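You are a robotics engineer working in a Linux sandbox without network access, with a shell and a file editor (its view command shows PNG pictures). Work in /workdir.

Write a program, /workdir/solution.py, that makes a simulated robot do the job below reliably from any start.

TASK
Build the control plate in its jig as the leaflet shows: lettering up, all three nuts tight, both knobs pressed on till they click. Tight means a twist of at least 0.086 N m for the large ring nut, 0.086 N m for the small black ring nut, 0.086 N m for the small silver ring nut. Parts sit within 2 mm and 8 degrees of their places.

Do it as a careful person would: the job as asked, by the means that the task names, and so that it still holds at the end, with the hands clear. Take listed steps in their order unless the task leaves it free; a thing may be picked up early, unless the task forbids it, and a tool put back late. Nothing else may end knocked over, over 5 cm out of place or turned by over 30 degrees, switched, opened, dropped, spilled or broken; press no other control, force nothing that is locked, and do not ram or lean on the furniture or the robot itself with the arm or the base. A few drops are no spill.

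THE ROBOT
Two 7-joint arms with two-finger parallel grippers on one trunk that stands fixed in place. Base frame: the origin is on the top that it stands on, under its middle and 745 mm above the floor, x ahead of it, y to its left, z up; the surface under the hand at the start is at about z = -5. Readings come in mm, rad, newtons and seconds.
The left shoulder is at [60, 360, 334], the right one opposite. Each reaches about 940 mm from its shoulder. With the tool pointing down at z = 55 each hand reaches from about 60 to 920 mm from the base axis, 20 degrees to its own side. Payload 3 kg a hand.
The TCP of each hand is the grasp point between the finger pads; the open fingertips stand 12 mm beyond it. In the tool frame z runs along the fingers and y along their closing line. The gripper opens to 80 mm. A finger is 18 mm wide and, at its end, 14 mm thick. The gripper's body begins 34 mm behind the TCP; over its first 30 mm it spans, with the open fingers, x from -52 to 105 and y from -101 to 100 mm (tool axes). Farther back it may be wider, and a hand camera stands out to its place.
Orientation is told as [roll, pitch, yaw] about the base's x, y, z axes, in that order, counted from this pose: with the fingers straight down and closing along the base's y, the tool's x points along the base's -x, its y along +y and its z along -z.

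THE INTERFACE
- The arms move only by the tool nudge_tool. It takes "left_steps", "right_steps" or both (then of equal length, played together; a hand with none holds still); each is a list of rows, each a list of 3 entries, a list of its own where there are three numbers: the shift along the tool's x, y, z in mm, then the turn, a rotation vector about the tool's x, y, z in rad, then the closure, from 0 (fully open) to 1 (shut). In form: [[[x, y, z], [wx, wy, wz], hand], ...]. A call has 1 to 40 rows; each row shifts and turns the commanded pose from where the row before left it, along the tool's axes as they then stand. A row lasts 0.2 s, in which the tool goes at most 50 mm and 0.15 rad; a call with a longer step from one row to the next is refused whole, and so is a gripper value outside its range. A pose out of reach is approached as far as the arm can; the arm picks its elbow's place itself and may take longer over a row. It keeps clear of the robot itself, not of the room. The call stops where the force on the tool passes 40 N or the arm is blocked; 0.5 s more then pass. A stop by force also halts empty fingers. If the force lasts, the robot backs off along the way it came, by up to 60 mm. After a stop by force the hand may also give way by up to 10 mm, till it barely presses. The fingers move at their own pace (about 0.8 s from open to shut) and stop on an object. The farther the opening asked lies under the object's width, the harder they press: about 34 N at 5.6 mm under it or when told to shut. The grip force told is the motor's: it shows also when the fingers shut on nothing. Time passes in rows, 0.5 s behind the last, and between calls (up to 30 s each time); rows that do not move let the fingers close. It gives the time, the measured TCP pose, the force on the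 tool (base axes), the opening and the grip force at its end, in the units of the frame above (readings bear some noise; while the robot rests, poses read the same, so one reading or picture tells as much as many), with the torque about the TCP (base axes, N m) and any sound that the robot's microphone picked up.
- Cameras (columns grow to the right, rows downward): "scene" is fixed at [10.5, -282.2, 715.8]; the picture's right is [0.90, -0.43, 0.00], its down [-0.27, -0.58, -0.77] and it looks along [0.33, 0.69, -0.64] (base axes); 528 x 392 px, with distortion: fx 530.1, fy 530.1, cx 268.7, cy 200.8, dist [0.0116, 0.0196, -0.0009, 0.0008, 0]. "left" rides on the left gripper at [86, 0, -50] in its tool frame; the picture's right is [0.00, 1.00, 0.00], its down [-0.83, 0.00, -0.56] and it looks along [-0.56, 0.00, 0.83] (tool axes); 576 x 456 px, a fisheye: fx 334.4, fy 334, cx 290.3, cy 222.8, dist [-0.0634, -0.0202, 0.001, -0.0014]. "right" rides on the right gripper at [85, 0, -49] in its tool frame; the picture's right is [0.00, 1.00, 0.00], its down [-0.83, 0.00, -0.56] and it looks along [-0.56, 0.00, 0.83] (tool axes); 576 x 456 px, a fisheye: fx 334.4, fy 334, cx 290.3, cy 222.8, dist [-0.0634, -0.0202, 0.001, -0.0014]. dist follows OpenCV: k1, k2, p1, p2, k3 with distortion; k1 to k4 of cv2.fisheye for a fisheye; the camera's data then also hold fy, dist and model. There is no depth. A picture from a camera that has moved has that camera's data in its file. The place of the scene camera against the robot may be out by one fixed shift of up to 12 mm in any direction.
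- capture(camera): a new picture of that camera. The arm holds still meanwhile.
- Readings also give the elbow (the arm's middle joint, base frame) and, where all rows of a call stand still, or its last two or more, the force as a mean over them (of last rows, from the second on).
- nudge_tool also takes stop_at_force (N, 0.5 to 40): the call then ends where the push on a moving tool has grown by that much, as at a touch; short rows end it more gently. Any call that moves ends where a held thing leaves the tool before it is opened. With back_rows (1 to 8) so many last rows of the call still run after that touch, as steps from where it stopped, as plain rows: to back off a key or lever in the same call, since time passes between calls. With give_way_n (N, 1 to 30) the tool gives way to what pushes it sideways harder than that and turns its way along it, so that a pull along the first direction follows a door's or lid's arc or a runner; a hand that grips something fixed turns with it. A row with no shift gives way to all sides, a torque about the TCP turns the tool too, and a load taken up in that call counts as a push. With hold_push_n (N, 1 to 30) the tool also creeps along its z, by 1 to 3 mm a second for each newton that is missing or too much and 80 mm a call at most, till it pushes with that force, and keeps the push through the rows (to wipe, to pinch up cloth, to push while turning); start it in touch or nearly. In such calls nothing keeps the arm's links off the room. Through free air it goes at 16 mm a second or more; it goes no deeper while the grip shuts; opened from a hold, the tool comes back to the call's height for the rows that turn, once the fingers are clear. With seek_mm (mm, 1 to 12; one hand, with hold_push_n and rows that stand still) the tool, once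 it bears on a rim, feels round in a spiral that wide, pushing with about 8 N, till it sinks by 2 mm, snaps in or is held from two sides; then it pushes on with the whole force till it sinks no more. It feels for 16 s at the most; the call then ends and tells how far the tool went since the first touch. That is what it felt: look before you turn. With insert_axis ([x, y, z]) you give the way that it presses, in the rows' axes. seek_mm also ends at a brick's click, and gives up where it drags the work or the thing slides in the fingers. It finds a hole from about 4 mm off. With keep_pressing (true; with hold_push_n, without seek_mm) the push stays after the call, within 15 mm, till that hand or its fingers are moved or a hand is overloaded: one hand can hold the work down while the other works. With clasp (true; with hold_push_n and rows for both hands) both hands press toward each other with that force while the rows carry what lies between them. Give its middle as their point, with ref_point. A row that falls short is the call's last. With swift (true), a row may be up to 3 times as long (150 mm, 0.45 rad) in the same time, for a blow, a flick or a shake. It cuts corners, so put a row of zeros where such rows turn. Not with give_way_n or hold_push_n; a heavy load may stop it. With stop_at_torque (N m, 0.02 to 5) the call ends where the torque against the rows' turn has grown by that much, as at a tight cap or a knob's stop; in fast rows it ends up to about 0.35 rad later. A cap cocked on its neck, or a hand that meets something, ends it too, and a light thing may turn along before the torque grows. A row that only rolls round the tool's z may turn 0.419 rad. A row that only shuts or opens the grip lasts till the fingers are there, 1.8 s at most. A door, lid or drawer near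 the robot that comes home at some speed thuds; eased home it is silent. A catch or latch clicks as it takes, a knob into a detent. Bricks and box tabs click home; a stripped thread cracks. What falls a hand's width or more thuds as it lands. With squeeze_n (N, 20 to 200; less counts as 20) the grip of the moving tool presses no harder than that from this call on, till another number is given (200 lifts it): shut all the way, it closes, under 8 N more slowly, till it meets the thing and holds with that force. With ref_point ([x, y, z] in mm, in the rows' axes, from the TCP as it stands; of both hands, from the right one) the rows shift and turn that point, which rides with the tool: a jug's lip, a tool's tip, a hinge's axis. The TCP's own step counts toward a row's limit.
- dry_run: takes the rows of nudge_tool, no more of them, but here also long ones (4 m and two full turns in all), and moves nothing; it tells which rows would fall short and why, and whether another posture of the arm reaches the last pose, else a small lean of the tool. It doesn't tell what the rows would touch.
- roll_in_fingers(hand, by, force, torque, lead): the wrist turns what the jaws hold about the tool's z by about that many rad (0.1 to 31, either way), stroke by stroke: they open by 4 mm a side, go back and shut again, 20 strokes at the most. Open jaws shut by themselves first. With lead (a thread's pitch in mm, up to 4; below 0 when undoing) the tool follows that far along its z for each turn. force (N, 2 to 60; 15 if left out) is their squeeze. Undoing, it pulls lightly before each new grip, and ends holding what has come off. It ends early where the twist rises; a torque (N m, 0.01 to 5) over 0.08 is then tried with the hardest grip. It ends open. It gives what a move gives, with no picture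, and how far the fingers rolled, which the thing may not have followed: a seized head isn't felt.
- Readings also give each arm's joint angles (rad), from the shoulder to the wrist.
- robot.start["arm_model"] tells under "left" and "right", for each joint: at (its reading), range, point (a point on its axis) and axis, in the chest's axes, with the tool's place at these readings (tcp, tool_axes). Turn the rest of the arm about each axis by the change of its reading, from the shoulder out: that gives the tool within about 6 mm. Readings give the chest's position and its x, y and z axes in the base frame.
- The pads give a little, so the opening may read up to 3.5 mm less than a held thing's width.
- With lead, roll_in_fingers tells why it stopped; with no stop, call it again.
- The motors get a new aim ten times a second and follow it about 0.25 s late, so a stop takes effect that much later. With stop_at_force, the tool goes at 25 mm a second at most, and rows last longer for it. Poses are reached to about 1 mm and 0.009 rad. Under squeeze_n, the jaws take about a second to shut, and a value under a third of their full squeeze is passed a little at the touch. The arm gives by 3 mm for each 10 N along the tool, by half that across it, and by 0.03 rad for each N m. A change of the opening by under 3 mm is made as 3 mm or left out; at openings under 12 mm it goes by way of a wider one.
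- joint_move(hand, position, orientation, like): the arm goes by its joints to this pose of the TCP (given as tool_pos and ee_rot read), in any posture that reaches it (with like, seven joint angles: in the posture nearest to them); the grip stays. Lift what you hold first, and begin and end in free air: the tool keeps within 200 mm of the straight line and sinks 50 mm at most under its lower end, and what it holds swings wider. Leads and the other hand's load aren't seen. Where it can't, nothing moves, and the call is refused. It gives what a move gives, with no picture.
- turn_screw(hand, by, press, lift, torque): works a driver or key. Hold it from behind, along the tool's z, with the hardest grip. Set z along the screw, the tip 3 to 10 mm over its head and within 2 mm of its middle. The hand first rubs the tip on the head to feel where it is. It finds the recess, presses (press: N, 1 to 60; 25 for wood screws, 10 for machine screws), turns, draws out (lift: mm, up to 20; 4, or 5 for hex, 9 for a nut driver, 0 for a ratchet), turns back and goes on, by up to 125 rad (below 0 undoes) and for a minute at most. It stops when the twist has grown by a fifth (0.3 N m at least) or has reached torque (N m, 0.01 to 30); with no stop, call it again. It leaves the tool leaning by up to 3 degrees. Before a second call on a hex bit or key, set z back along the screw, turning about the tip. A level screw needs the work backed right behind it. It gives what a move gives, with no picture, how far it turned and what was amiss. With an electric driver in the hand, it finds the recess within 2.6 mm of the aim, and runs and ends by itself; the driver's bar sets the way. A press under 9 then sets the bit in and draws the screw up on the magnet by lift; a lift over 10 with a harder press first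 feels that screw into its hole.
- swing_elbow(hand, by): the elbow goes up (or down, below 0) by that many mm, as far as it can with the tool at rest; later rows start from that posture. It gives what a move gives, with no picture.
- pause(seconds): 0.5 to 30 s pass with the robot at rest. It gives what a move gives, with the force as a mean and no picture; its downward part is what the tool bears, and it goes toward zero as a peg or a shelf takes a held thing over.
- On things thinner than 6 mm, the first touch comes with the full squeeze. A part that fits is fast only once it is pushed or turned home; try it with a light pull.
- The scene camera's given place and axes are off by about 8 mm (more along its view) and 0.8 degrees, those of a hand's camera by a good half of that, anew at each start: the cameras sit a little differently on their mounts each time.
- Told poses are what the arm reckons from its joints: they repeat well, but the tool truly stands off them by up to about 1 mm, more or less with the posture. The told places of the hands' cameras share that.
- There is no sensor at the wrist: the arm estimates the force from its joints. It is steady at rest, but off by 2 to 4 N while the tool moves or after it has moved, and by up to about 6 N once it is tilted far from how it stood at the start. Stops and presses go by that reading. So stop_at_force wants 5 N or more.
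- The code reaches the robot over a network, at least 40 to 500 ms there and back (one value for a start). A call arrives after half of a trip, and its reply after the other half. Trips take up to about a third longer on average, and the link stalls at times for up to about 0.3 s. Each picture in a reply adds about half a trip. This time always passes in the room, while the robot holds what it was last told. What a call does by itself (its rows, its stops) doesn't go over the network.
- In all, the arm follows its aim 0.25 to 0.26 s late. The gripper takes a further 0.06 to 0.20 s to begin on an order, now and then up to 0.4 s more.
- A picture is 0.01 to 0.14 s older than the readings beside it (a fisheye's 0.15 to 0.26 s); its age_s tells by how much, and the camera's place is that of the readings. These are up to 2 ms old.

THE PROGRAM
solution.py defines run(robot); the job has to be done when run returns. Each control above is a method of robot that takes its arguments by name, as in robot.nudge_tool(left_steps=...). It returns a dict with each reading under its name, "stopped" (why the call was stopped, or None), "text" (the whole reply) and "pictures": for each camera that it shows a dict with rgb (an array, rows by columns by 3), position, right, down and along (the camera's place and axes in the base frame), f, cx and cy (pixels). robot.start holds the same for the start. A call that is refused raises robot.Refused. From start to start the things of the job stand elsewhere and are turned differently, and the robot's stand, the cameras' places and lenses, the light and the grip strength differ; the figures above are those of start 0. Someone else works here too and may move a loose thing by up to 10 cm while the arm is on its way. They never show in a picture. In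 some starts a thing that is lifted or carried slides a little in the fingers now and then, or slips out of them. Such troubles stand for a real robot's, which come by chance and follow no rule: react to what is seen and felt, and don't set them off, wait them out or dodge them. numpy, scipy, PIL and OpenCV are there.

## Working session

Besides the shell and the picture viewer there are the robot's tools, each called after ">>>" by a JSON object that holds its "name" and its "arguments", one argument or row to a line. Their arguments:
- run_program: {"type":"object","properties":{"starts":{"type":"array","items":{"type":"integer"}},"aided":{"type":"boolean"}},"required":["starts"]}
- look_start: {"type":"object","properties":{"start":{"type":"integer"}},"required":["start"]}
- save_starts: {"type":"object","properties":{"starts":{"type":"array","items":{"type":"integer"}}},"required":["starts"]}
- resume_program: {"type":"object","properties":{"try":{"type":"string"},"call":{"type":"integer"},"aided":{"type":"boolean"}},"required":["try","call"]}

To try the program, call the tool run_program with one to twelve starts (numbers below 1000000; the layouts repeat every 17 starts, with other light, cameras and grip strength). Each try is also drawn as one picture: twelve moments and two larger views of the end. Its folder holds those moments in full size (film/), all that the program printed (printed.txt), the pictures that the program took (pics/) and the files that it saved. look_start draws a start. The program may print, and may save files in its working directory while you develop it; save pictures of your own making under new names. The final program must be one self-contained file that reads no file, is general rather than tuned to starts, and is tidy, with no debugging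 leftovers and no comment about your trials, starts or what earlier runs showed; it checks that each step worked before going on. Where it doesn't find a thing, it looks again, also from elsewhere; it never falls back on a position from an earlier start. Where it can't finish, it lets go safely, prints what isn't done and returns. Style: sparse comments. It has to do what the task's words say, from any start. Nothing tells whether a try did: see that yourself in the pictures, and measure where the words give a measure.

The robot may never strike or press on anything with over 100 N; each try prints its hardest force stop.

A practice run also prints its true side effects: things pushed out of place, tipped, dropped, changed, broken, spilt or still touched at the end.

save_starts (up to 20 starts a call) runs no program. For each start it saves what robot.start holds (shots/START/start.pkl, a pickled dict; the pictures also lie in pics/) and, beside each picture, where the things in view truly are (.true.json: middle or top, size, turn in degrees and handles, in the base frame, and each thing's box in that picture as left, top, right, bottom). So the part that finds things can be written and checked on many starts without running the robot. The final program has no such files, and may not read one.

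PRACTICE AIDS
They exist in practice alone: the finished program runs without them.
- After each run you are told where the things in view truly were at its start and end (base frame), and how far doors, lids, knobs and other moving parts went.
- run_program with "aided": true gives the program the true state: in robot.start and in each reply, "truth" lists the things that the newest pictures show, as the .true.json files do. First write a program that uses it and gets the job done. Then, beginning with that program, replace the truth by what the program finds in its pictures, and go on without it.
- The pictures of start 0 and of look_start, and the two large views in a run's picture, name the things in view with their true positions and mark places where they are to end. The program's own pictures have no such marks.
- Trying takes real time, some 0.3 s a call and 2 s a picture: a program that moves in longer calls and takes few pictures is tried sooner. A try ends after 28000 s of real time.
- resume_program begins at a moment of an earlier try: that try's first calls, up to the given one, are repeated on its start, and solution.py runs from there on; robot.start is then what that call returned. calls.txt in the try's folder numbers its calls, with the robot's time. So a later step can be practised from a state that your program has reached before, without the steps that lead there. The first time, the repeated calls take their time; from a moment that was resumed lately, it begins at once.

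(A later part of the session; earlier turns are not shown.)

>>> {"name": "resume_program", "arguments": {
  "try": "017_start11",
  "call": 127,
  "aided": true
}}

```text
start 11: the program ran to its end; ended at 763 s after 132 calls; force stops 0; side effects: none; picture: runs/019_start11/film.png
truly, at the start (base frame, mm): toggle switch middle [251.0, 662.0, 31.0], turned -91.0 degrees; blue volume pot middle [395.0, 478.0, 27.0], turned -58.0 degrees; green tone pot middle [418.0, 611.0, 13.0], turned 119.0 degrees; brass control plate middle [351.0, 615.0, 13.0], turned -91.0 degrees; large ring nut middle [251.0, 277.0, 14.0], turned -91.0 degrees; small black ring nut middle [251.0, 225.0, 14.0], turned -91.0 degrees; black dome knob middle [336.0, 246.0, 20.0], turned -91.0 degrees; small silver ring nut middle [250.0, 173.0, 14.0], turned -91.0 degrees; cream dome knob middle [335.0, 190.0, 20.0], turned -91.0 degrees; alloy jig middle [298.0, 416.0, 14.0], turned -91.0 degrees; control plate work board middle [298.0, 416.0, 4.0], turned -91.0 degrees; control plate leaflet middle [574.0, 351.0, 123.0], turned -83.0 degrees; double-coil pickup leaflet middle [544.0, -177.0, 123.0], turned -91.0 degrees; black bobbin middle [329.0, 56.0, 10.0], turned -91.0 degrees; bar magnet middle [344.0, -44.0, 13.0], turned -91.0 degrees; cream bobbin middle [259.0, 57.0, 10.0], turned -91.0 degrees
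truly, at the end (base frame, mm): toggle switch middle [299.0, 469.0, 41.0], turned -93.0 degrees; blue volume pot middle [296.0, 417.0, 37.0], turned -93.0 degrees; green tone pot middle [295.0, 365.0, 37.0], turned -93.0 degrees; brass control plate middle [299.0, 417.0, 40.0], turned -91.0 degrees; large ring nut middle [299.0, 469.0, 45.0], turned -163.0 degrees; small black ring nut middle [299.0, 417.0, 45.0], turned -98.0 degrees; black dome knob middle [299.0, 417.0, 58.0], turned -90.0 degrees; small silver ring nut middle [298.0, 365.0, 45.0], turned -98.0 degrees; cream dome knob middle [298.0, 365.0, 58.0], turned -89.0 degrees; alloy jig middle [299.0, 417.0, 14.0], turned -91.0 degrees; control plate work board middle [298.0, 416.0, 4.0], turned -91.0 degrees; control plate leaflet middle [574.0, 351.0, 123.0], turned -83.0 degrees; black bobbin middle [329.0, 56.0, 10.0], turned -91.0 degrees; cream bobbin middle [259.0, 57.0, 10.0], turned -91.0 degrees; double-coil pickup leaflet middle [544.0, -177.0, 123.0], turned -91.0 degrees; steel keeper bar middle [287.0, -44.0, 13.0], turned -91.0 degrees
  0.24 -0.    0.    0.  ] 0.88
  w 19.4 held 83 [-0.   -0.87  0.21 -4.51  0.61 -0.94] 0.97
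  held 86 [-0.13 -1.02 -0.23  0.2  -0.    0.  ] 0.72
  jig [-1.68  0.99  0.09 -0.    0.   -4.63] 0.81
  at [ 0.23 -0.68 45.08 -2.8   2.   -0.03] [-1.4 -0.4  2.1] 19.4 ["stopped in row 19 (left hand): the force on the tool changed by as much as was asked; the commanded pose now lies on the row's line, as far along as the tool got"]
   T 89 [299.0, 417.0, 59.0] -91.0 0 [50.0, 68.0] [-93.0, -93.0]
  at [ 0.24 -0.88 44.78 -2.8   2.   -0.03] [-1.6 -0.3  6.7] 19.4 []
   T 91 [299.0, 417.0, 59.0] -91.0 0 [50.0, 68.0] [-93.0, -93.0]
  at [ 0.32 -0.78 44.68 -2.8   3.   -2.03] [-2.2 -0.5 14.8] 19.4 []
   T 93 [299.0, 417.0, 58.0] -91.0 0 [49.0, 68.0] [-93.0, -93.0]
  at [ 0.18 -0.57 44.18 -1.79  5.   -2.03] [-2.2 -0.3 19.2] 19.4 []
   T 95 [299.0, 417.0, 58.0] -91.0 1 [49.0, 67.0] [-93.0, -93.0]
  at [ 0.08 -0.57 40.28 -1.79  5.   -2.03] [-2.4 -0.9 28.2] 19.4 ['heard: snap']
   T 97 [299.0, 417.0, 57.0] -90.0 0 [48.0, 66.0] [-93.0, -93.0]
  placed 102 [ 0.88  0.07 44.3  -6.07 -6.18 34.89] 0.89 {'name': 'black dome knob', 'centre': [299.0, 417.0, 58.0], 'size': [20.0, 19.0, 18.0], 'yaw': -90.0, 'tilt': 0, 'foot_top_z': [49.0, 67.0]}
cream dome knob 106 [-0.55  0.16  0.29 -0.   -0.    0.  ] 0.54
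  w 19.4 held 112 [-0.06  0.04  0.28 -7.47  4.35  1.58] 0.93
  held 114 [-0.05  0.07  0.37 -0.09  0.01 -0.  ] 0.8
  jig [-1.54  1.29  0.28 -0.    0.   -0.45] 0.85
  at [52.15 -0.43 45.79 -5.09 -2.    2.8 ] [-2.  -0.3  1.3] 19.4 ["stopped in row 18 (left hand): the force on the tool changed by as much as was asked; the commanded pose now lies on the row's line, as far along as the tool got"]
   T 117 [299.0, 365.0, 59.0] -90.0 0 [50.0, 68.0] [-93.0, -93.0]
  at [52.12 -0.36 45.49 -7.09 -0.    3.79] [-4.3 -1.8 11. ] 19.4 []
   T 119 [299.0, 365.0, 58.0] -90.0 0 [49.0, 68.0] [-93.0, -93.0]
  at [52.02 -0.33 45.39 -5.09 -0.    3.79] [-4.3 -2.  15.1] 19.4 []
   T 121 [299.0, 365.0, 58.0] -90.0 0 [49.0, 67.0] [-93.0, -93.0]
  at [52.09 -0.13 45.29 -5.1   2.    3.79] [-4.4 -2.6 19.1] 19.4 []
   T 123 [299.0, 365.0, 58.0] -90.0 0 [49.0, 67.0] [-93.0, -93.0]
  at [52.46  0.19 40.59 -4.1   4.    2.79] [-3.2 -0.1 29.1] 19.4 ['heard: snap']
   T 125 [298.0, 365.0, 57.0] -89.0 0 [48.0, 66.0] [-93.0, -93.0]
  placed 130 [52.13 -0.21 44.41 13.66 -4.05 39.96] 0.86 {'name': 'cream dome knob', 'centre': [298.0, 365.0, 58.0], 'size': [20.0, 19.0, 18.0], 'yaw': -89.0, 'tilt': 0, 'foot_top_z': [49.0, 67.0]}
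```

```bash
cd /workdir && ls . src dev runs && cat b.sh && head -60 runs/019_start11/printed.txt
```

```text
.:
__pycache__
b.sh
dev
pics
runs
shots
solution.py
src
start0
tmp

dev:
ba.py
base.py
cam.py
dbg.py
e1.py
e2.py
e3.py
e4.py
e5.py
e6.py
e7.py
e8.py
e9.py
kin.py
kin2.py
mont.py
off.py
pf.py
ref.py
v1.py
v2.py
v3.py
v4.py
v5.py
v6.py
v7.py
v8.py

runs:
002_start0
003_start0
004_start0
005_start0
006_start0
007_start1
007_start14
007_start4
008_start10
008_start11
008_start4
009_start11
010_start11
011_start11
012_start10
012_start11
013_start10
014_start11
015_start11
016_start11
017_start11
018_start11
019_start11

src:
p1.py
p2.py
p3.py
p4.py
cd /workdir; cat src/p?.py dev/dbg.py dev/$1.py > solution.py; python3 -m py_compile solution.py
small black ring nut 6 [-0.74 -0.    0.34  0.    0.    0.  ] 0.89
  w 13.8 held 12 [ 0.47 -0.36 -0.12  5.64 16.63  0.11] 0.97
  held 16 [ 0.42 -0.3  -0.01  0.18  0.31  0.  ] 0.93
  jig [-1.32  0.24  0.18 -0.    0.   -4.32] 0.88
  at [ 0.14 -0.21 45.52 -3.19  2.47  1.85] [0.3 0.8 0.6] 13.8 []
  at [ 0.47  0.04 41.72  0.18  0.31  0.85] [-0.3  0.6  0.7] 13.8 ["stopped in row 6 (left hand): the force on the tool changed by as much as was asked; the commanded pose now lies on the row's line, as far along as the tool got"]
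   T 20 [299.0, 417.0, 49.0] -90.0 0 [46.0, 52.0] [-91.0, -91.0]
  at [   -0.46     0.27    41.22     0.46    -0.07 -2405.33] [-2.3 -2.2  5.8] 13.8 []
   T 22 [299.0, 417.0, 49.0] 133.0 0 [46.0, 52.0] [-92.0, -91.0]
  at [   -0.85    -0.14    42.42     0.46    -0.07 -2400.33] [-0.1  0.6 -2.4] 13.8 []
   T 24 [298.0, 417.0, 50.0] 134.0 1 [47.0, 53.0] [-91.0, -91.0]
  at [  1.11  -0.39  40.22  -7.37  -0.19 732.84] [-0.3  0.1 -1.4] 23.0 ['fingers rolled: 18.85', 'strokes: 7']
   T 27 [298.0, 416.0, 47.0] 135.0 0 [44.0, 50.0] [-93.0, -91.0]
  at [    0.06     0.16    38.71    18.7    -15.31 -2780.28] [ 0.  -0.2  0.5] 23.0 ['fingers rolled: 16.581', 'strokes: 8', 'stopped: the twist at the wrist rose to the torque asked for']
   T 29 [298.0, 416.0, 45.0] -97.0 0 [42.0, 48.0] [-93.0, -91.0]
0.14 None
   T 31 [298.0, 416.0, 45.0] -98.0 0 [42.0, 48.0] [-94.0, -91.0]
0.16 None
   T 33 [298.0, 416.0, 45.0] -99.0 0 [42.0, 48.0] [-94.0, -91.0]
0.18 None
   T 35 [298.0, 417.0, 45.0] -99.0 0 [42.0, 48.0] [-94.0, -91.0]
small silver ring nut 42 [-0.32  0.24  0.22 -0.   -0.    0.  ] 0.86
  w 13.8 held 48 [ 0.39 -0.35  0.42  3.82 15.23 -0.12] 0.92
  held 51 [ 0.66 -0.48  0.28  0.22  0.3  -0.  ] 0.95
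  jig [-1.73  0.48  0.16 -0.    0.   -2.34] 0.91
  at [51.91  0.3  45.92  0.22  0.3  -2.14] [-0.5 -0.3  0.2] 13.8 []
  at [52.42  0.   41.72  0.22  0.3  -2.14] [-0.1  0.3  0.7] 13.8 ["stopped in row 7 (left hand): the force on the tool changed by as much as was asked; the commanded pose now lies on the row's line, as far along as the tool got"]
   T 55 [298.0, 365.0, 49.0] -89.0 0 [46.0, 52.0] [-93.0, -90.0]
  at [   52.21     0.34    41.41     7.28     1.12 -2400.31] [-2.9 -3.8  6.9] 13.8 []
   T 57 [298.0, 366.0, 49.0] 134.0 1 [46.0, 52.0] [-93.0, -91.0]
  at [   51.94     0.24    41.51     9.8      0.61 -2400.3 ] [-1.6 -4.7  1.4] 13.8 ["stopped in row 3 (left hand): the force on the tool changed by as much as was asked; the commanded pose now lies on the row's line, as far along as the tool got"]
   T 59 [298.0, 366.0, 49.0] 134.0 2 [46.0, 52.0] [-93.0, -91.0]
  at [ 53.59  -1.11  39.12   6.71  -2.25 389.86] [-1.4  0.4 -0.1] 23.0 ['fingers rolled: 19.199', 'strokes: 7']
   T 62 [297.0, 365.0, 46.0] 118.0 0 [43.0, 49.0] [-94.0, -93.0]
  at [   52.26    -0.83    37.42    11.79    16.47 -2769.24] [-0.1  0.1 -0.7] 23.0 ['fingers rolled: 16.581', 'strokes: 8', 'stopped: the twist at the wrist rose to the torque asked for']
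   T 64 [297.0, 365.0, 45.0] -98.0 0 [42.0, 48.0] [-93.0, -94.0]
0.14 None
   T 66 [297.0, 365.0, 45.0] -98.0 0 [42.0, 48.0] [-94.0, -94.0]
0.16 None
   T 68 [297.0, 365.0, 45.0] -98.0 0 [42.0, 48.0] [-94.0, -94.0]
0.18 None
   T 70 [298.0, 365.0, 45.0] -98.0 0 [42.0, 48.0] [-93.0, -93.0]
black dome knob 77 [-0.07  0.28  0.24 -0.    0.    0.  ] 0.88
  w 19.4 held 83 [-0.   -0.87  0.21 -4.51  0.61 -0.94] 0.97
  held 86 [-0.13 -1.02 -0.23  0.2  -0.    0.  ] 0.72
  jig [-1.68  0.99  0.09 -0.    0.   -4.63] 0.81
  at [ 0.23 -0.68 45.08 -2.8   2.   -0.03] [-1.4 -0.4  2.1] 19.4 ["stopped in row 19 (left hand): the force on the tool changed by as much as was asked; the commanded pose now lies on the row's line, as far along as the tool got"]
   T 89 [299.0, 417.0, 59.0] -91.0 0 [50.0, 68.0] [-93.0, -93.0]
  at [ 0.24 -0.88 44.78 -2.8   2.   -0.03] [-1.6 -0.3  6.7] 19.4 []
   T 91 [299.0, 417.0, 59.0] -91.0 0 [50.0, 68.0] [-93.0, -93.0]
  at [ 0.32 -0.78 44.68 -2.8   3.   -2.03] [-2.2 -0.5 14.8] 19.4 []
   T 93 [299.0, 417.0, 58.0] -91.0 0 [49.0, 68.0] [-93.0, -93.0]
  at [ 0.18 -0.57 44.18 -1.79  5.   -2.03] [-2.2 -0.3 19.2] 19.4 []
   T 95 [299.0, 417.0, 58.0] -91.0 1 [49.0, 67.0] [-93.0, -93.0]
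  at [ 0.08 -0.57 40.28 -1.79  5.   -2.03] [-2.4 -0.9 28.2] 19.4 ['heard: snap']
   T 97 [299.0, 417.0, 57.0] -90.0 0 [48.0, 66.0] [-93.0, -93.0]
  placed 102 [ 0.88  0.07 44.3  -6.07 -6.18 34.89] 0.89 {'name': 'black dome knob', 'centre': [299.0, 417.0, 58.0], 'size': [20.0, 19.0, 18.0], 'yaw': -90.0, 'tilt': 0, 'foot_top_z': [49.0, 67.0]}
cream dome knob 106 [-0.55  0.16  0.29 -0.   -0.    0.  ] 0.54
  w 19.4 held 112 [-0.06  0.04  0.28 -7.47  4.35  1.58] 0.93
  held 114 [-0.05  0.07  0.37 -0.09  0.01 -0.  ] 0.8
```

```bash
cd /workdir && cat src/p1.py src/p2.py
```

```text
"""Builds the control plate in its jig with the left arm and its hand camera. Units: mm, rad, N."""
import cv2
import numpy as np
from scipy import ndimage
from scipy.optimize import least_squares
from scipy.spatial.transform import Rotation

PI = np.pi
norm = np.linalg.norm


class Trouble(Exception):
    """A step did not work."""


# ---------------------------------------------------------------- geometry

def rot(vector):
    return Rotation.from_rotvec(vector).as_matrix()


def rotvec(R):
    return Rotation.from_matrix(R).as_rotvec()


def rz(a):
    c, s, o = np.cos(a), np.sin(a), np.zeros(np.shape(a))
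    return np.stack([c, -s, o, s, c, o, o, o, o + 1], -1).reshape(o.shape + (3, 3))


def ry(a):
    c, s, o = np.cos(a), np.sin(a), np.zeros(np.shape(a))
    return np.stack([c, o, s, o, o + 1, o, -s, o, c], -1).reshape(o.shape + (3, 3))


def wrap(a, period=2 * PI):
    return (a + period / 2) % period - period / 2


def unit(v):
    return v / (norm(v, axis=-1, keepdims=True) + 1e-12)


def grid(*axes):
    return np.stack(np.meshgrid(*axes, indexing="ij"), -1).reshape(-1, len(axes)).astype(float)


def downward(yaw, lean=0.0):
    """Tool axes with the fingers down; a lean above 0 raises the camera's side."""
    return rz(yaw) @ ry(lean) @ np.diag([-1.0, 1.0, -1.0])


class Pose:
    def __init__(self, p=(0, 0, 0), R=None):
        self.p = np.array(p, float)
        self.R = np.eye(3) if R is None else R

    def __call__(self, points):
        return np.asarray(points, float) @ self.R.T + self.p

    def __matmul__(self, other):
        return Pose(self(other.p), self.R @ other.R)

    @property
    def inv(self):
        return Pose(-self.p @ self.R, self.R.T)

    @property
    def yaw(self):
        return np.arctan2(self.R[1, 0], self.R[0, 0])

    @property
    def tilt(self):
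        return np.arccos(np.clip(self.R[2, 2], -1, 1))

    def moved(self, shift, turn=(0, 0, 0)):
        return Pose(self.p + shift, rot(turn) @ self.R)

    def raised(self, height):
        return self.moved([0, 0, height])


# ---------------------------------------------------------------- the arm's shape and postures

SHOULDER = np.array([60.0, 360.0, 334.0])
UPPER_ARM, FOREARM, WRIST = np.array([[82.5, 0, 316], [-82.5, 0, 384], [-88, 0, 207]])
LIMITS = np.array([[-2.862, -1.727, -2.862, 0.105, -2.862, -0.575, -3.647],
                   [2.862, 1.727, 2.862, 3.036, 2.862, 3.124, 2.076]])
# Balls that cover the links: link, centre in the link's frame, radius.
BALLS = np.array([
    [0, 0, 0, -290, 74], [0, -60, 0, -284, 90], [0, 0, 0, -220, 62],
    [1, 0, 65, 0, 64], [1, 0, 50, -50, 58], [1, 0, 15, -110, 57], [1, 0, 0, -170, 57],
    [2, 0, -65, 0, 64], [2, 0, 0, 0, 60], [2, 0, -50, 50, 58], [2, 0, -15, 110, 57], [2, 0, 0, 170, 57],
    [3, -82, 0, -90, 58], [3, 0, -60, 0, 66], [4, 0, 60, 0, 66], [4, -82, 0, 90, 58],
    [5, 0, 0, -220, 58], [5, 0, -50, -170, 48], [5, 0, -85, -110, 32], [5, 0, -90, -60, 36], [5, 0, -76, 0, 63],
    [6, 0, 0, 0, 54], [6, -88, 0, -42, 52], [6, -88, 0, 15, 48],
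    [7, 0, 0, -130, 47], [7, 0, 58, -125, 32], [7, -34, 0, -56, 22], [7, 91, 0, -60, 21], [7, 55, 0, -75, 15],
    *[[7, 0, y, z, 31] for y in (-72, -36, 0, 36, 72) for z in (-60, -90)]], float)
LINK, RADII = BALLS[:, 0].astype(int), BALLS[:, 4]


def link_frames(q):
    """Axes and origins of the base and the seven links, for each row of joint angles."""
    R = [np.tile(np.eye(3), (len(q), 1, 1))]
    for i in range(7):
        R.append(R[-1] @ (ry(q[:, i]) if i % 2 else rz(-q[:, i])))
    shoulder = np.tile(SHOULDER, (len(q), 1))
    elbow = shoulder + R[3] @ UPPER_ARM
    wrist = elbow + R[4] @ FOREARM
    tcp = wrist + R[6] @ WRIST
    return np.stack(R, 1), np.stack([shoulder] * 3 + [elbow] * 2 + [wrist] * 2 + [tcp], 1)


def tool_at(q):
    R, P = link_frames(q[None])
    return Pose(P[0, 7], R[0, 7])


def postures(pose, samples=120):
    """All joint angles that reach a tool pose, sampled along the last joint."""
    q7 = np.linspace(*LIMITS[:, 6], samples)
    R6 = pose.R @ rz(q7)
    v = SHOULDER - pose.p + R6 @ WRIST
    a, b = norm(UPPER_ARM), norm(FOREARM)
    found = []
    with np.errstate(invalid="ignore"):
        q4 = np.arccos(((v ** 2).sum(1) - a * a - b * b) / (2 * a * b)) + np.arccos(UPPER_ARM @ FOREARM / a / b)
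        v4 = -ry(-q4) @ UPPER_ARM - FOREARM
        v6 = np.einsum("nij,ni->nj", R6, v)
        for side in (1, -1):
            q6 = wrap(side * np.arccos(v4[:, 2] / np.hypot(v6[:, 0], v6[:, 2])) - np.arctan2(v6[:, 0], v6[:, 2]))
            v5 = np.einsum("nij,nj->ni", ry(q6), v6)
            q5 = wrap(np.arctan2(v5[:, 1], v5[:, 0]) - np.arctan2(v4[:, 1], v4[:, 0]))
            R3 = R6 @ (ry(q4) @ rz(-q5) @ ry(q6)).transpose(0, 2, 1)
            for s in (1, -1):
                found.append(np.stack([-np.arctan2(s * R3[:, 1, 2], s * R3[:, 0, 2]), s * np.arccos(R3[:, 2, 2]),
                                       -np.arctan2(s * R3[:, 2, 1], -s * R3[:, 2, 0]), q4, q5, q6, q7], 1))
    q = np.vstack(found)
    return q[((q > LIMITS[0]) & (q < LIMITS[1])).all(1)]


def ball_centres(q):
    R, P = link_frames(q)
    return P[:, LINK] + np.einsum("nkij,kj->nki", R[:, LINK], BALLS[:, 1:4])


def self_clearance(q):
    """Room to spare beyond the distance that the robot keeps from itself."""
    c, near, far = ball_centres(q), LINK <= 2, LINK >= 5
    kept = RADII[near, None] + RADII[far] + np.where(LINK[far] == 7, 42, 18)
    return (norm(c[:, near, None] - c[:, None, far], axis=-1) - kept).min((1, 2))


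def dexterity(q):
    R, P = link_frames(q)
    axes = np.stack([R[:, i + 1, :, 1 if i % 2 else 2] for i in range(7)], 1)
    levers = P[:, 7:] - P[:, [0, 0, 0, 3, 5, 5, 7]]
    return np.linalg.svd(np.concatenate([np.cross(axes, levers) / 300, axes], 2), compute_uv=False)[:, -1]


def hand_points(opening):
    """Points on the fingers, the gripper's body and its fittings, in the tool frame."""
    profile = [(0, 12), (7, 12), (14, 12), (0, 3), (15, 3), (0, -6), (16, -6), (8, -16), (22, -16), (27, -26)]
    fingers = [(x, s * (opening / 2 + y), z) for x in (-9, 0, 9) for s in (-1, 1) for y, z in profile]
    span = np.linspace(-100, 100, 17)
    return np.vstack([fingers, grid([-19, 0, 19], span, [-35]), grid([-30, 30], span[::2], [-85]),
                      grid([-52, -36], [-16, 0, 16], [-38, -72]), grid([72, 88, 105], [-13, 13], [-38, -64])])


class Room:
    """Boxes that the arm keeps clear of."""

    def __init__(self):
        self.boxes = {}
        self.add("mast", Pose([0, 0, 0], ry(-0.18)), [-30, -35, 0], [30, 35, 1000])
        self.add("mast foot", Pose(), [-70, -60, -20], [70, 60, 110])

    def add(self, name, pose, low, high):
        low, high = np.array(low, float), np.array(high, float)
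        self.boxes[name] = (pose((low + high) / 2), pose.R, (high - low) / 2)

    def distance(self, points, skip=()):
        least = np.full(points.shape[:-1], 1e3)
        for name, (centre, R, half) in self.boxes.items():
            if name not in skip:
                d = np.abs((points - centre) @ R) - half
                least = np.minimum(least, norm(np.maximum(d, 0), axis=-1) + np.minimum(d.max(-1), 0))
        return least

    def arm_clearance(self, q):
        links = (LINK >= 3) & (RADII > 31)
        return (self.distance(ball_centres(q)[:, links]) - RADII[links]).min(1)

    def strain(self, q):
        """How awkward each posture is: near joint limits, itself, the room or a singularity."""
        def lack(value, enough):
            return np.maximum(0, 1 - value / enough) ** 2
        slack = np.minimum(q - LIMITS[0], LIMITS[1] - q)
        elbow = link_frames(q)[1][:, 3] - SHOULDER
        own, free = self_clearance(q), self.arm_clearance(q)
        return (2 * lack(slack, np.array([.5, .4, .5, .25, .5, .4, .6])).sum(1) + 4 * lack(slack, 0.06).sum(1)
                + 4 * lack(own, 40) + 6 * lack(free, 45) + 3 * lack(dexterity(q), 0.3)
                + (elbow[:, 1] / 300) ** 2 + ((326 - elbow[:, 2]) / 300) ** 2 + 1e3 * ((own < 1) | (free < 8)))


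# ---------------------------------------------------------------- moving

def rows_between(start, goal, closure, step, turn=0.13):
    w = rotvec(start.R.T @ goal.R)
    n = max(1, int(np.ceil(max(norm(goal.p - start.p) / step, norm(w) / turn))))
    return [[((goal.p - start.p) / n @ start.R @ rot(w * i / n)).tolist(), (w / n).tolist(), closure]
            for i in range(n)]


def told_pose(reply, hand):
    return Pose(reply[hand + "_tool_pos"], Rotation.from_euler("xyz", reply[hand + "_ee_rot"]).as_matrix() @ downward(0))


class Arm:
    def __init__(self, robot, room):
        self.robot, self.room = robot, room
        self.closure = 1 - robot.start["left_opening"] / 80
        self.load = np.zeros((0, 3))
        self.note(robot.start)

    def note(self, reply, goal=None):
        """Takes over the readings. Rows add to the commanded pose, so that is tracked as the aim."""
        self.pose = told_pose(reply, "left")
        self.q = np.array(reply["left_joint angles"])
        self.opening = reply["left_opening"]
        self.force = np.array(reply["left_ft_force"])
        self.aim = self.pose
        if goal is not None and not reply["stopped"] and norm(goal.p - self.pose.p) < 2:
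            self.aim = goal.moved(0.4 * (self.pose.p - goal.p), 0.4 * rotvec(self.pose.R @ goal.R.T))
        return reply

    def nudge(self, rows, goal=None, **options):
        return self.note(self.robot.nudge_tool(left_steps=rows, **options), goal)

    def still(self, count=1):
        return [[[0, 0, 0], [0, 0, 0], self.closure]] * count

    def jaws(self, opening, squeeze=200):
        self.closure = float(1 - opening / 80)
        self.nudge(self.still(2), self.aim, squeeze_n=squeeze)

    def line(self, goal, step=20, **options):
        rows = rows_between(self.aim, goal, self.closure, max(step, norm(goal.p - self.aim.p) / 39))
        if norm(goal.p - self.aim.p) > 12 and "fall short" in self.robot.dry_run(left_steps=rows)["text"]:
            raise Trouble("a straight move is out of reach")
        return self.nudge(rows, goal, **options)

    def ranked(self, poses, stay=0.06):
        """Postures for the first pose from which the later ones follow smoothly, and their costs."""
        later = cost = None
        for pose in reversed(poses):
            q = postures(pose)
            if not len(q):
                return q, np.array([np.inf])
            onward = 0 if later is None else (cost + self.gap(q[:, None], later)).min(1)
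            later, cost = q, self.room.strain(q) / len(poses) + onward
        cost = cost + stay * ((later - self.q) ** 2).sum(1)
        order = np.argsort(cost)
        return later[order], cost[order]

    @staticmethod
    def gap(a, b):
        return ((a - b) ** 2 * [1, 4, 1, 4, 4, 4, 4]).sum(-1)

    def margins(self, q):
        R, P = link_frames(q)
        points = np.vstack([hand_points(self.opening), self.load])
        hand = self.room.distance(points @ R[:, 7].transpose(0, 2, 1) + P[:, 7:]).min(1)
        return np.stack([self_clearance(q), self.room.arm_clearance(q), hand], 1)

    def route(self, goal, rng, detour):
        """Joint waypoints to a posture, each leg straight and clear; None if there are none."""
        need = np.minimum([6, 20, 16], self.margins(np.array([self.q, goal])).min(0) - [1, 2, 1])

        def clear(a, b):
            q = np.linspace(a, b, 3 + int(np.abs(a - b).max() / 0.04))
            return (self.margins(q[2::5]) >= need).all() and (self.margins(q) >= need).all()

        if not detour and clear(self.q, goal):
            return [goal]
        vias = self.q + rng.uniform(0, 1, (240, 1)) * (goal - self.q)
        vias += rng.normal(size=vias.shape) * rng.uniform(0.05, 0.6, (240, 1)) * [1, .6, 1, .6, 1, .6, 1]
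        for end in (self.q, goal):
            for height in (30, 70):
                q = postures(tool_at(end).raised(height))
                vias = np.vstack([vias, q[np.argsort(self.gap(q, end))[:1]]])
        vias = np.clip(vias, LIMITS[0] + 0.03, LIMITS[1] - 0.03)
        vias = vias[(self.margins(vias) >= need + 3).all(1)]
        vias = vias[np.argsort(norm(vias - self.q, axis=1) + norm(vias - goal, axis=1))][:70]
        first, last = [], []
        for via in vias:
            out, home = clear(self.q, via), clear(via, goal)
            if out and home:
                return [via, goal]
            first += [via] * bool(out)
            last += [via] * bool(home)
        return next(([a, b, goal] for a in first[:8] for b in last[:8] if clear(a, b)), None)

    def travel(self, *poses):
        """Goes round all obstacles to the first pose, in a posture that suits the later ones too."""
        rng, tried = np.random.default_rng(0), []
        options, costs = self.ranked(poses)
        for q in options[costs < 100] if len(options) else []:
            if any(np.abs(q - other).max() < 0.3 for other in tried) or len(tried) > 5:
                continue
            tried.append(q)
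            for detour in (False, True):
                route = self.route(q, rng, detour)
                if route is None:
                    break
                if all(self.joint_move(via) for via in route):
                    return
        raise Trouble("the arm finds no way to %s" % poses[0].p.round())

    def joint_move(self, q, splits=3):
        goal = tool_at(q)
        try:
            reply = self.robot.joint_move(hand="left", position=goal.p.tolist(), like=q.tolist(),
                                          orientation=Rotation.from_matrix(goal.R @ downward(0)).as_euler("xyz").tolist())
        except self.robot.Refused:
            # With a load the robot refuses ways that tilt the tool much, but takes them in halves.
            return splits > 0 and self.joint_move((self.q + q) / 2, splits - 1) and self.joint_move(q, splits - 1)
        if self.note(reply, goal)["stopped"]:
            raise Trouble("the arm met something on its way")
        return True
```

```bash
cd /workdir && cat src/p3.py src/p4.py
```

```text
# ---------------------------------------------------------------- shapes

# For each colour, a direction in RGB in which it stands out from its surroundings.
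CONTRAST = {"blue": (-.7, -.3, 1), "green": (-1, 1.1, -.2), "brass": (.4, .4, -1.3), "brown": (.8, -1.3, .2),
            "black": (-.4, -.4, -.4), "hole": (-.4, -.4, -.4), "silver": (-.4, 0, .8), "cream": (-.8, 1, 0),
            "mirror": (0, 0, 0), "bore": (0, 0, 0), None: (0, 0, 0)}


class Solid:
    """A convex outline drawn up along z, tapering if asked."""

    def __init__(self, outline, z0, z1, colour, ends=None, taper=1.0):
        outline = np.array(outline, float)
        n = len(outline)
        low, high = np.c_[outline, np.full(n, z0)], np.c_[outline * taper, np.full(n, z1)]
        self.corners = np.vstack([low, high])
        self.normals = np.vstack([unit(np.cross(np.roll(low, -1, 0) - low, high - low)), [0, 0, -1], [0, 0, 1]])
        self.offsets = np.r_[(self.normals[:n] * low).sum(1), -z0, z1]
        self.colours = [list(CONTRAST).index(c) for c in [colour] * n + [ends or colour] * 2]
        self.edges = [(high[i], high[(i + 1) % n]) for i in range(n)]
        if z1 - z0 > 0.1:
            self.edges += [(low[i], low[(i + 1) % n]) for i in range(n)] + list(zip(low, high))


def box(x0, x1, y0, y1, *rest, **more):
    return Solid([(x0, y0), (x1, y0), (x1, y1), (x0, y1)], *rest, **more)


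def rod(radius, *rest, x=0.0, **more):
    a = np.arange(24) * PI / 12
    return Solid(np.c_[x + radius * np.cos(a), radius * np.sin(a)], *rest, **more)


class Shape:
    def __init__(self, solids, spacing=1.0):
        self.solids = solids
        self.corners = np.vstack([s.corners for s in solids])
        self.low, self.high = self.corners.min(0), self.corners.max(0)
        self.middle = np.array([0, 0, (self.low[2] + self.high[2]) / 2])
        self.radius = norm(self.corners - self.middle, axis=1).max()
        samples = [(a + (b - a) * (k + .5) / n, unit(b - a), i) for i, s in enumerate(solids) for a, b in s.edges
                   for n in [max(1, round(norm(b - a) / spacing))] for k in range(n)]
        self.points, self.tangents, self.owner = map(np.array, zip(*samples))

    def cast(self, eye, rays):
        """Depth, solid and colour that each ray meets first."""
        depth, solid = np.full(len(rays), np.inf), np.full(len(rays), -1)
        colour = solid.copy()
        for i, s in enumerate(self.solids):
            slope = rays @ s.normals.T
            t = (s.offsets - s.normals @ eye) / np.where(slope == 0, 1e-12, slope)
            entries = np.where(slope < 0, t, -np.inf)
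            enter = entries.max(1)
            hit = (enter < np.where(slope < 0, np.inf, t).min(1)) & (enter < depth) & (enter > 0)
            depth[hit], solid[hit], colour[hit] = enter[hit], i, np.take(s.colours, entries[hit].argmax(1))
        return depth, solid, colour

    def outline(self, eye):
        """Visible points where two colours meet, with tangents, sideways directions and the contrast across."""
        to = self.points - eye
        across = unit(np.cross(to, self.tangents))
        (d0, s0, c0), (d1, s1, c1) = (self.cast(eye, unit(to + e * across)) for e in (-0.02, 0.02))
        keep = (c0 != c1) & ((s0 == self.owner) | (s1 == self.owner)) & (np.minimum(d0, d1) > norm(to, axis=1) - 2)
        contrast = np.array(list(CONTRAST.values()))
        return self.points[keep], self.tangents[keep], across[keep], (contrast[c1] - contrast[c0])[keep]


# ---------------------------------------------------------------- seeing

class View:
    """A fisheye picture from the hand camera; mount is the camera's true pose on the tool."""

    def __init__(self, picture, tool, mount, opening):
        self.rgb = np.asarray(picture["rgb"], np.float32)
        self.focal = np.array([picture["f"], picture["fy"]])
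        self.centre = np.array([picture["cx"], picture["cy"]])
        self.bend = np.r_[np.array(picture["dist"])[3::-1], 1]
        self.tool, self.mount, self.opening = tool, mount, opening

    @property
    def camera(self):
        return self.tool @ self.mount

    def pixels(self, v):
        r = np.hypot(v[..., 0], v[..., 1]) + 1e-9
        angle = np.minimum(np.arctan2(r, v[..., 2]), 1.3)
        return v[..., :2] * (angle * np.polyval(self.bend, angle ** 2) / r)[..., None] * self.focal + self.centre

    def project(self, points):
        return self.pixels(self.camera.inv(points))

    def sample(self, uv, image=None):
        uv = uv.astype(np.float32)
        return cv2.remap(self.rgb if image is None else image, uv[..., 0], uv[..., 1], cv2.INTER_LINEAR,
                         borderMode=cv2.BORDER_REPLICATE)

    def inside(self, uv, border=4):
        size = np.array(self.rgb.shape[1::-1])
        return ((uv > border) & (uv < size - border)).all(-1) & (norm((uv - self.centre) / self.focal, axis=-1) < 0.92)

    def match(self, seen, outline, reach):
        """Looks across each outline point for the edge. seen maps the outline into the camera's frame."""
        points, tangents, across, contrast = outline
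        uv = self.pixels(seen(points))
        along = unit(self.pixels(seen(points + 0.1 * tangents)) - uv)
        normal = along[:, ::-1] * [1, -1]
        normal *= np.sign(((self.pixels(seen(points + 0.1 * across)) - uv) * normal).sum(1))[:, None]
        steps = np.arange(-reach - 2, reach + 2.01, 0.5)
        line = uv[:, None] + steps[:, None] * normal[:, None]
        profile = sum(self.sample(line + k * along[:, None]) for k in (-1.5, -.5, .5, 1.5)) / 4
        slope = ndimage.gaussian_filter1d(profile, 1.6, axis=1, order=1, mode="nearest") * 2
        strength = norm(slope, axis=2)
        rating = strength * np.where((slope * contrast[:, None]).sum(2) >= 0, 1, 0.3) * np.exp(-(steps / reach) ** 2)
        peaks = (strength >= np.roll(strength, 1, 1)) & (strength > np.roll(strength, -1, 1)) & (abs(steps) <= reach)
        k, rows = np.clip((rating * peaks).argmax(1), 1, len(steps) - 2), np.arange(len(uv))
        a, b, c = (strength[rows, k + i] for i in (-1, 0, 1))
        offset = steps[k] + 0.25 * np.clip((c - a) / np.maximum(2 * b - a - c, 1e-6), -1, 1)
        clarity = np.clip(b / (1.5 + 0.1 * profile[rows, k].mean(1)), 0, 1) * peaks[rows, k] * self.inside(uv)
        return uv + offset[:, None] * normal, normal, clarity, offset


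def solve(links, x, priors, reaches=(6, 4, 2.5, 2)):
    """Fits parameters so that outlines fall on edges. links(x) lists (view, outline function, pose in the camera).

    Returns them with the share of each outline that lies on clear edges.
    """
    for reach in reaches:
        found = []
        for view, outline, seen in links(x):
            edge = outline(view, seen)
            found.append((edge[0], *view.match(seen, edge, reach)) if len(edge[0]) else None)

        def misses(x):
            return [((view.pixels(seen(f[0])) - f[1]) * f[2]).sum(1) if f else np.zeros(0)
                    for (view, _, seen), f in zip(links(x), found)]

        def residuals(x):
            return np.concatenate(misses(x) + [priors(x)])

        clarity = np.concatenate([f[3] if f else [] for f in found])
        for width in (reach, reach / 2, reach / 4):
            r = residuals(x)
            weight = np.r_[clarity / np.sqrt(1 + (r[:len(clarity)] / width) ** 2), np.ones(len(r) - len(clarity))]
            J = np.array([residuals(x + d) - r for d in 1e-5 * np.eye(len(x))]).T * 1e5
            x = x - np.linalg.lstsq(J * weight[:, None], r * weight, rcond=None)[0]
    return x, [float(np.mean(f[3] * np.exp(-(m / 1.2) ** 2))) if f else 0.0 for m, f in zip(misses(x), found)]


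# ---------------------------------------------------------------- the parts

PITCH, JIG_TOP, BOARD_DROP, POST = 52.0, 19.0, 14.0, 7.0


def rounded(x, y, radius, steps):
    return [((x - radius) * np.sign(np.cos(a + PI / 4)) + radius * np.cos(a + b),
             (y - radius) * np.sign(np.sin(a + PI / 4)) + radius * np.sin(a + b))
            for a in np.arange(4) * PI / 2 for b in np.linspace(0, PI / 2, steps)]


def jig_shape():
    pocket = (JIG_TOP, JIG_TOP + 0.01, "hole")
    return Shape([Solid(rounded(89.73, 34.7, 5, 4), JIG_TOP - 0.01, JIG_TOP, "silver"),
                  box(-PITCH - 8.92, -PITCH + 8.92, -6.94, 6.94, *pocket),
                  *[box(x - 9.32, x + 9.32, -8.92, 8.92, *pocket) for x in (0, PITCH)],
                  *[box(x - 4.83, x + 4.83, -13, 0, *pocket) for x in (0, PITCH)]], 2.0)


def pot_shape(colour):
    return Shape([box(-6.9, 6.9, -7.1, 8, 0, 13, colour), box(-5.9, 5.9, -8.5, -7.1, .5, 12, "brown"),
                  box(-9, 9, -4.95, 4.95, 12.5, 13.8, "silver"), rod(8.5, 13, 20.85, colour),
                  rod(8.6, 20.85, 21.95, "silver"), rod(8.6, 21.95, 23.3, "brown"),
                  box(-7.9, 7.9, -12.9, 0, 21.95, 23.3, "brown"), rod(8.7, 23.3, 24.6, colour),
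                  box(-8.8, 8.8, -2.5, 2.5, 19.4, 24.3, "silver"), rod(3.92, 24.6, 33.1, "brass"),
                  rod(2.98, 33.1, 43.25, "brass"), rod(2.98, 43.25, 44.15, "brass", taper=0.7)])


def switch_shape():
    return Shape([box(-8.35, 8.35, -6.5, 6.5, 0, 5, "brown"), box(-7, 7, -6.2, 6.2, 5, 15, "brown"),
                  *[box(x - .6, x + .6, -5.1, 5.1, 5, 23.4, "mirror") for x in (-7.55, 7.55)],
                  box(-8, 8, -6.5, 6.5, 23.3, 24.7, "silver"), rod(5.65, 24.7, 33.2, "silver"),
                  rod(1.5, 33.2, 39.8, "mirror"), rod(2.45, 39.8, 48.2, "cream", taper=1.66),
                  rod(4.07, 48.2, 51.1, "cream", taper=0.85), rod(3.46, 51.1, 52.8, "cream", taper=0.4)])


def plate_shape():
    return Shape([Solid(rounded(78, 17.88, 9.2, 2), 0, 2, "brass"),
                  *[rod(r, 2, 2.01, "hole", x=x) for r, x in ((6.2, -PITCH), (4.33, 0), (4.33, PITCH))]], 2.0)


def nut_shape(radius, colour, sides):
    return Shape([rod(radius, 0, 5.9, sides, ends=colour), rod(radius - 2.9, 5.9, 5.91, "bore")])


def knob_shape(colour):
    return Shape([rod(9.75, 0, 14.5, colour), rod(9.5, 14.5, 17.2, colour, taper=0.64),
                  rod(6.1, 17.2, 18, colour, taper=0.33)])


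def finger_shape(opening):
    spans = [(9.5, 0, 15, -6.5, 12.3), (11.5, 7, 31, -35, -6)]
    return Shape([box(-x, x, *sorted([s * (opening / 2 + a), s * (opening / 2 + b)]), z0, z1, "black")
                  for s in (-1, 1) for x, a, b, z0, z1 in spans] + [box(-22, 22, -110, 110, -60, -33, "black")], 500)


def pad_outline(opening):
    """The edges of the dark finger pads, as the hand camera sees them."""
    edges = [((7.2, 1, 10.96), (7.2, 8.5, 10.96), (0, 0, 1)), ((8.8, 9.27, 9), (8.8, 9.35, -4.5), (0, 1, 0)),
             ((6, 8, -5.7), (-7, 8, -5.7), (0, 1, 0)), ((-8.05, 1.5, -5.7), (-8.05, 7, -5.7), (-1, 0, 0))]
    rows = [(np.add(point, [0, opening / 2, 0]) * side, unit(np.subtract(b, a)) * side, out * side, [0.4] * 3)
            for side in np.array([[1, 1, 1], [1, -1, 1]]) for a, b, out in edges for point in np.linspace(a, b, 8)]
    return [np.array(column, float) for column in zip(*rows)]


JIG = jig_shape()


class Eye:
    """The left hand's camera."""

    def __init__(self, robot, arm):
        self.robot, self.arm = robot, arm
        self.mount = self.told_mount = arm.pose.inv @ self.told_camera(robot.capture(camera="left")["pictures"]["left"])

    @staticmethod
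    def told_camera(picture):
        return Pose(picture["position"], rot(rotvec(np.array([picture[k] for k in ("right", "down", "along")]).T)))

    def look(self):
        picture = self.robot.capture(camera="left")["pictures"]["left"]
        return View(picture, self.told_camera(picture) @ self.told_mount.inv, self.mount, self.arm.opening)

    def find_pads(self, views):
        """The camera's shift on its mount, roughly, from where the pads show."""
        span = np.arange(-10, 10.1, 0.5)
        shifts = grid(span, span, span[::3]) @ np.array([[.53, 0, .85], [0, 1, 0], [-.85, 0, .53]])
        score = 0
        for view in views:
            points, tangents, out, _ = pad_outline(view.opening)
            to, light = points - self.told_mount.p, np.log(view.rgb.mean(2) + 8)
            across = unit(np.cross(to, tangents))
            across *= np.sign((across * out).sum(1))[:, None]
            a, b = (view.sample(view.pixels((to + e * across - shifts[:, None]) @ self.told_mount.R), light)
                    for e in (0.6, -0.6))
            score = score + np.tanh(2 * (a - b)).mean(1)
        self.mount = self.told_mount.moved(shifts[score.argmax()])
        for view in views:
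            view.mount = self.mount

    def calibrate(self, views, jigs):
        """Fits the mount to the pads and to the jig, which is level."""
        def links(x):
            mount = self.mount.moved(x[:3], x[3:6])
            return ([(view, lambda v, _: pad_outline(v.opening), mount.inv) for view in views] +
                    [(view, visible(JIG), (view.tool.moved(0, [y[4], y[5], 0]) @ mount).inv @ jig.moved(y[:3], [0, 0, y[3]]))
                     for view, jig, y in zip(views, jigs, x[6:].reshape(-1, 6))])
        spread = np.r_[[5] * 3, [0.02] * 3, [10, 10, 10, 0.1, 0.002, 0.002] * len(jigs)]
        x, scores = solve(links, np.zeros(len(spread)), lambda x: 0.4 * x / spread, (5, 3, 2, 2))
        self.mount = self.mount.moved(x[:3], x[3:6])
        for view in views:
            view.mount = self.mount
        return scores


def visible(shape, others=()):
    """An outline function that leaves out what the fingers and the other (shape, pose) pairs hide."""
    def outline(view, seen):
        edge = shape.outline(seen.inv.p)
        to = seen(edge[0])
        keep = view.inside(view.pixels(to))
        for other, pose in [(finger_shape(view.opening), view.tool), *others]:
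            back = pose.inv @ view.camera
            for side in (-0.8, 0.8):
                rays = unit(to + side * edge[2] @ seen.R.T) @ back.R.T
                keep &= other.cast(back.p, rays)[0] > norm(to, axis=1) + 0.5
        return [column[keep] for column in edge]
    return outline


def fit(view, shape, pose, spread, others=(), reaches=(6, 4, 2.5, 2)):
    """Refines a pose. spread tells how far it may shift and turn in base axes."""
    def links(x):
        return [(view, visible(shape, others), view.camera.inv @ pose.moved(x[:3], x[3:]))]
    x, (score,) = solve(links, np.zeros(6), lambda x: x / np.maximum(spread, 1e-6), reaches)
    return pose.moved(x[:3], x[3:]), score
```

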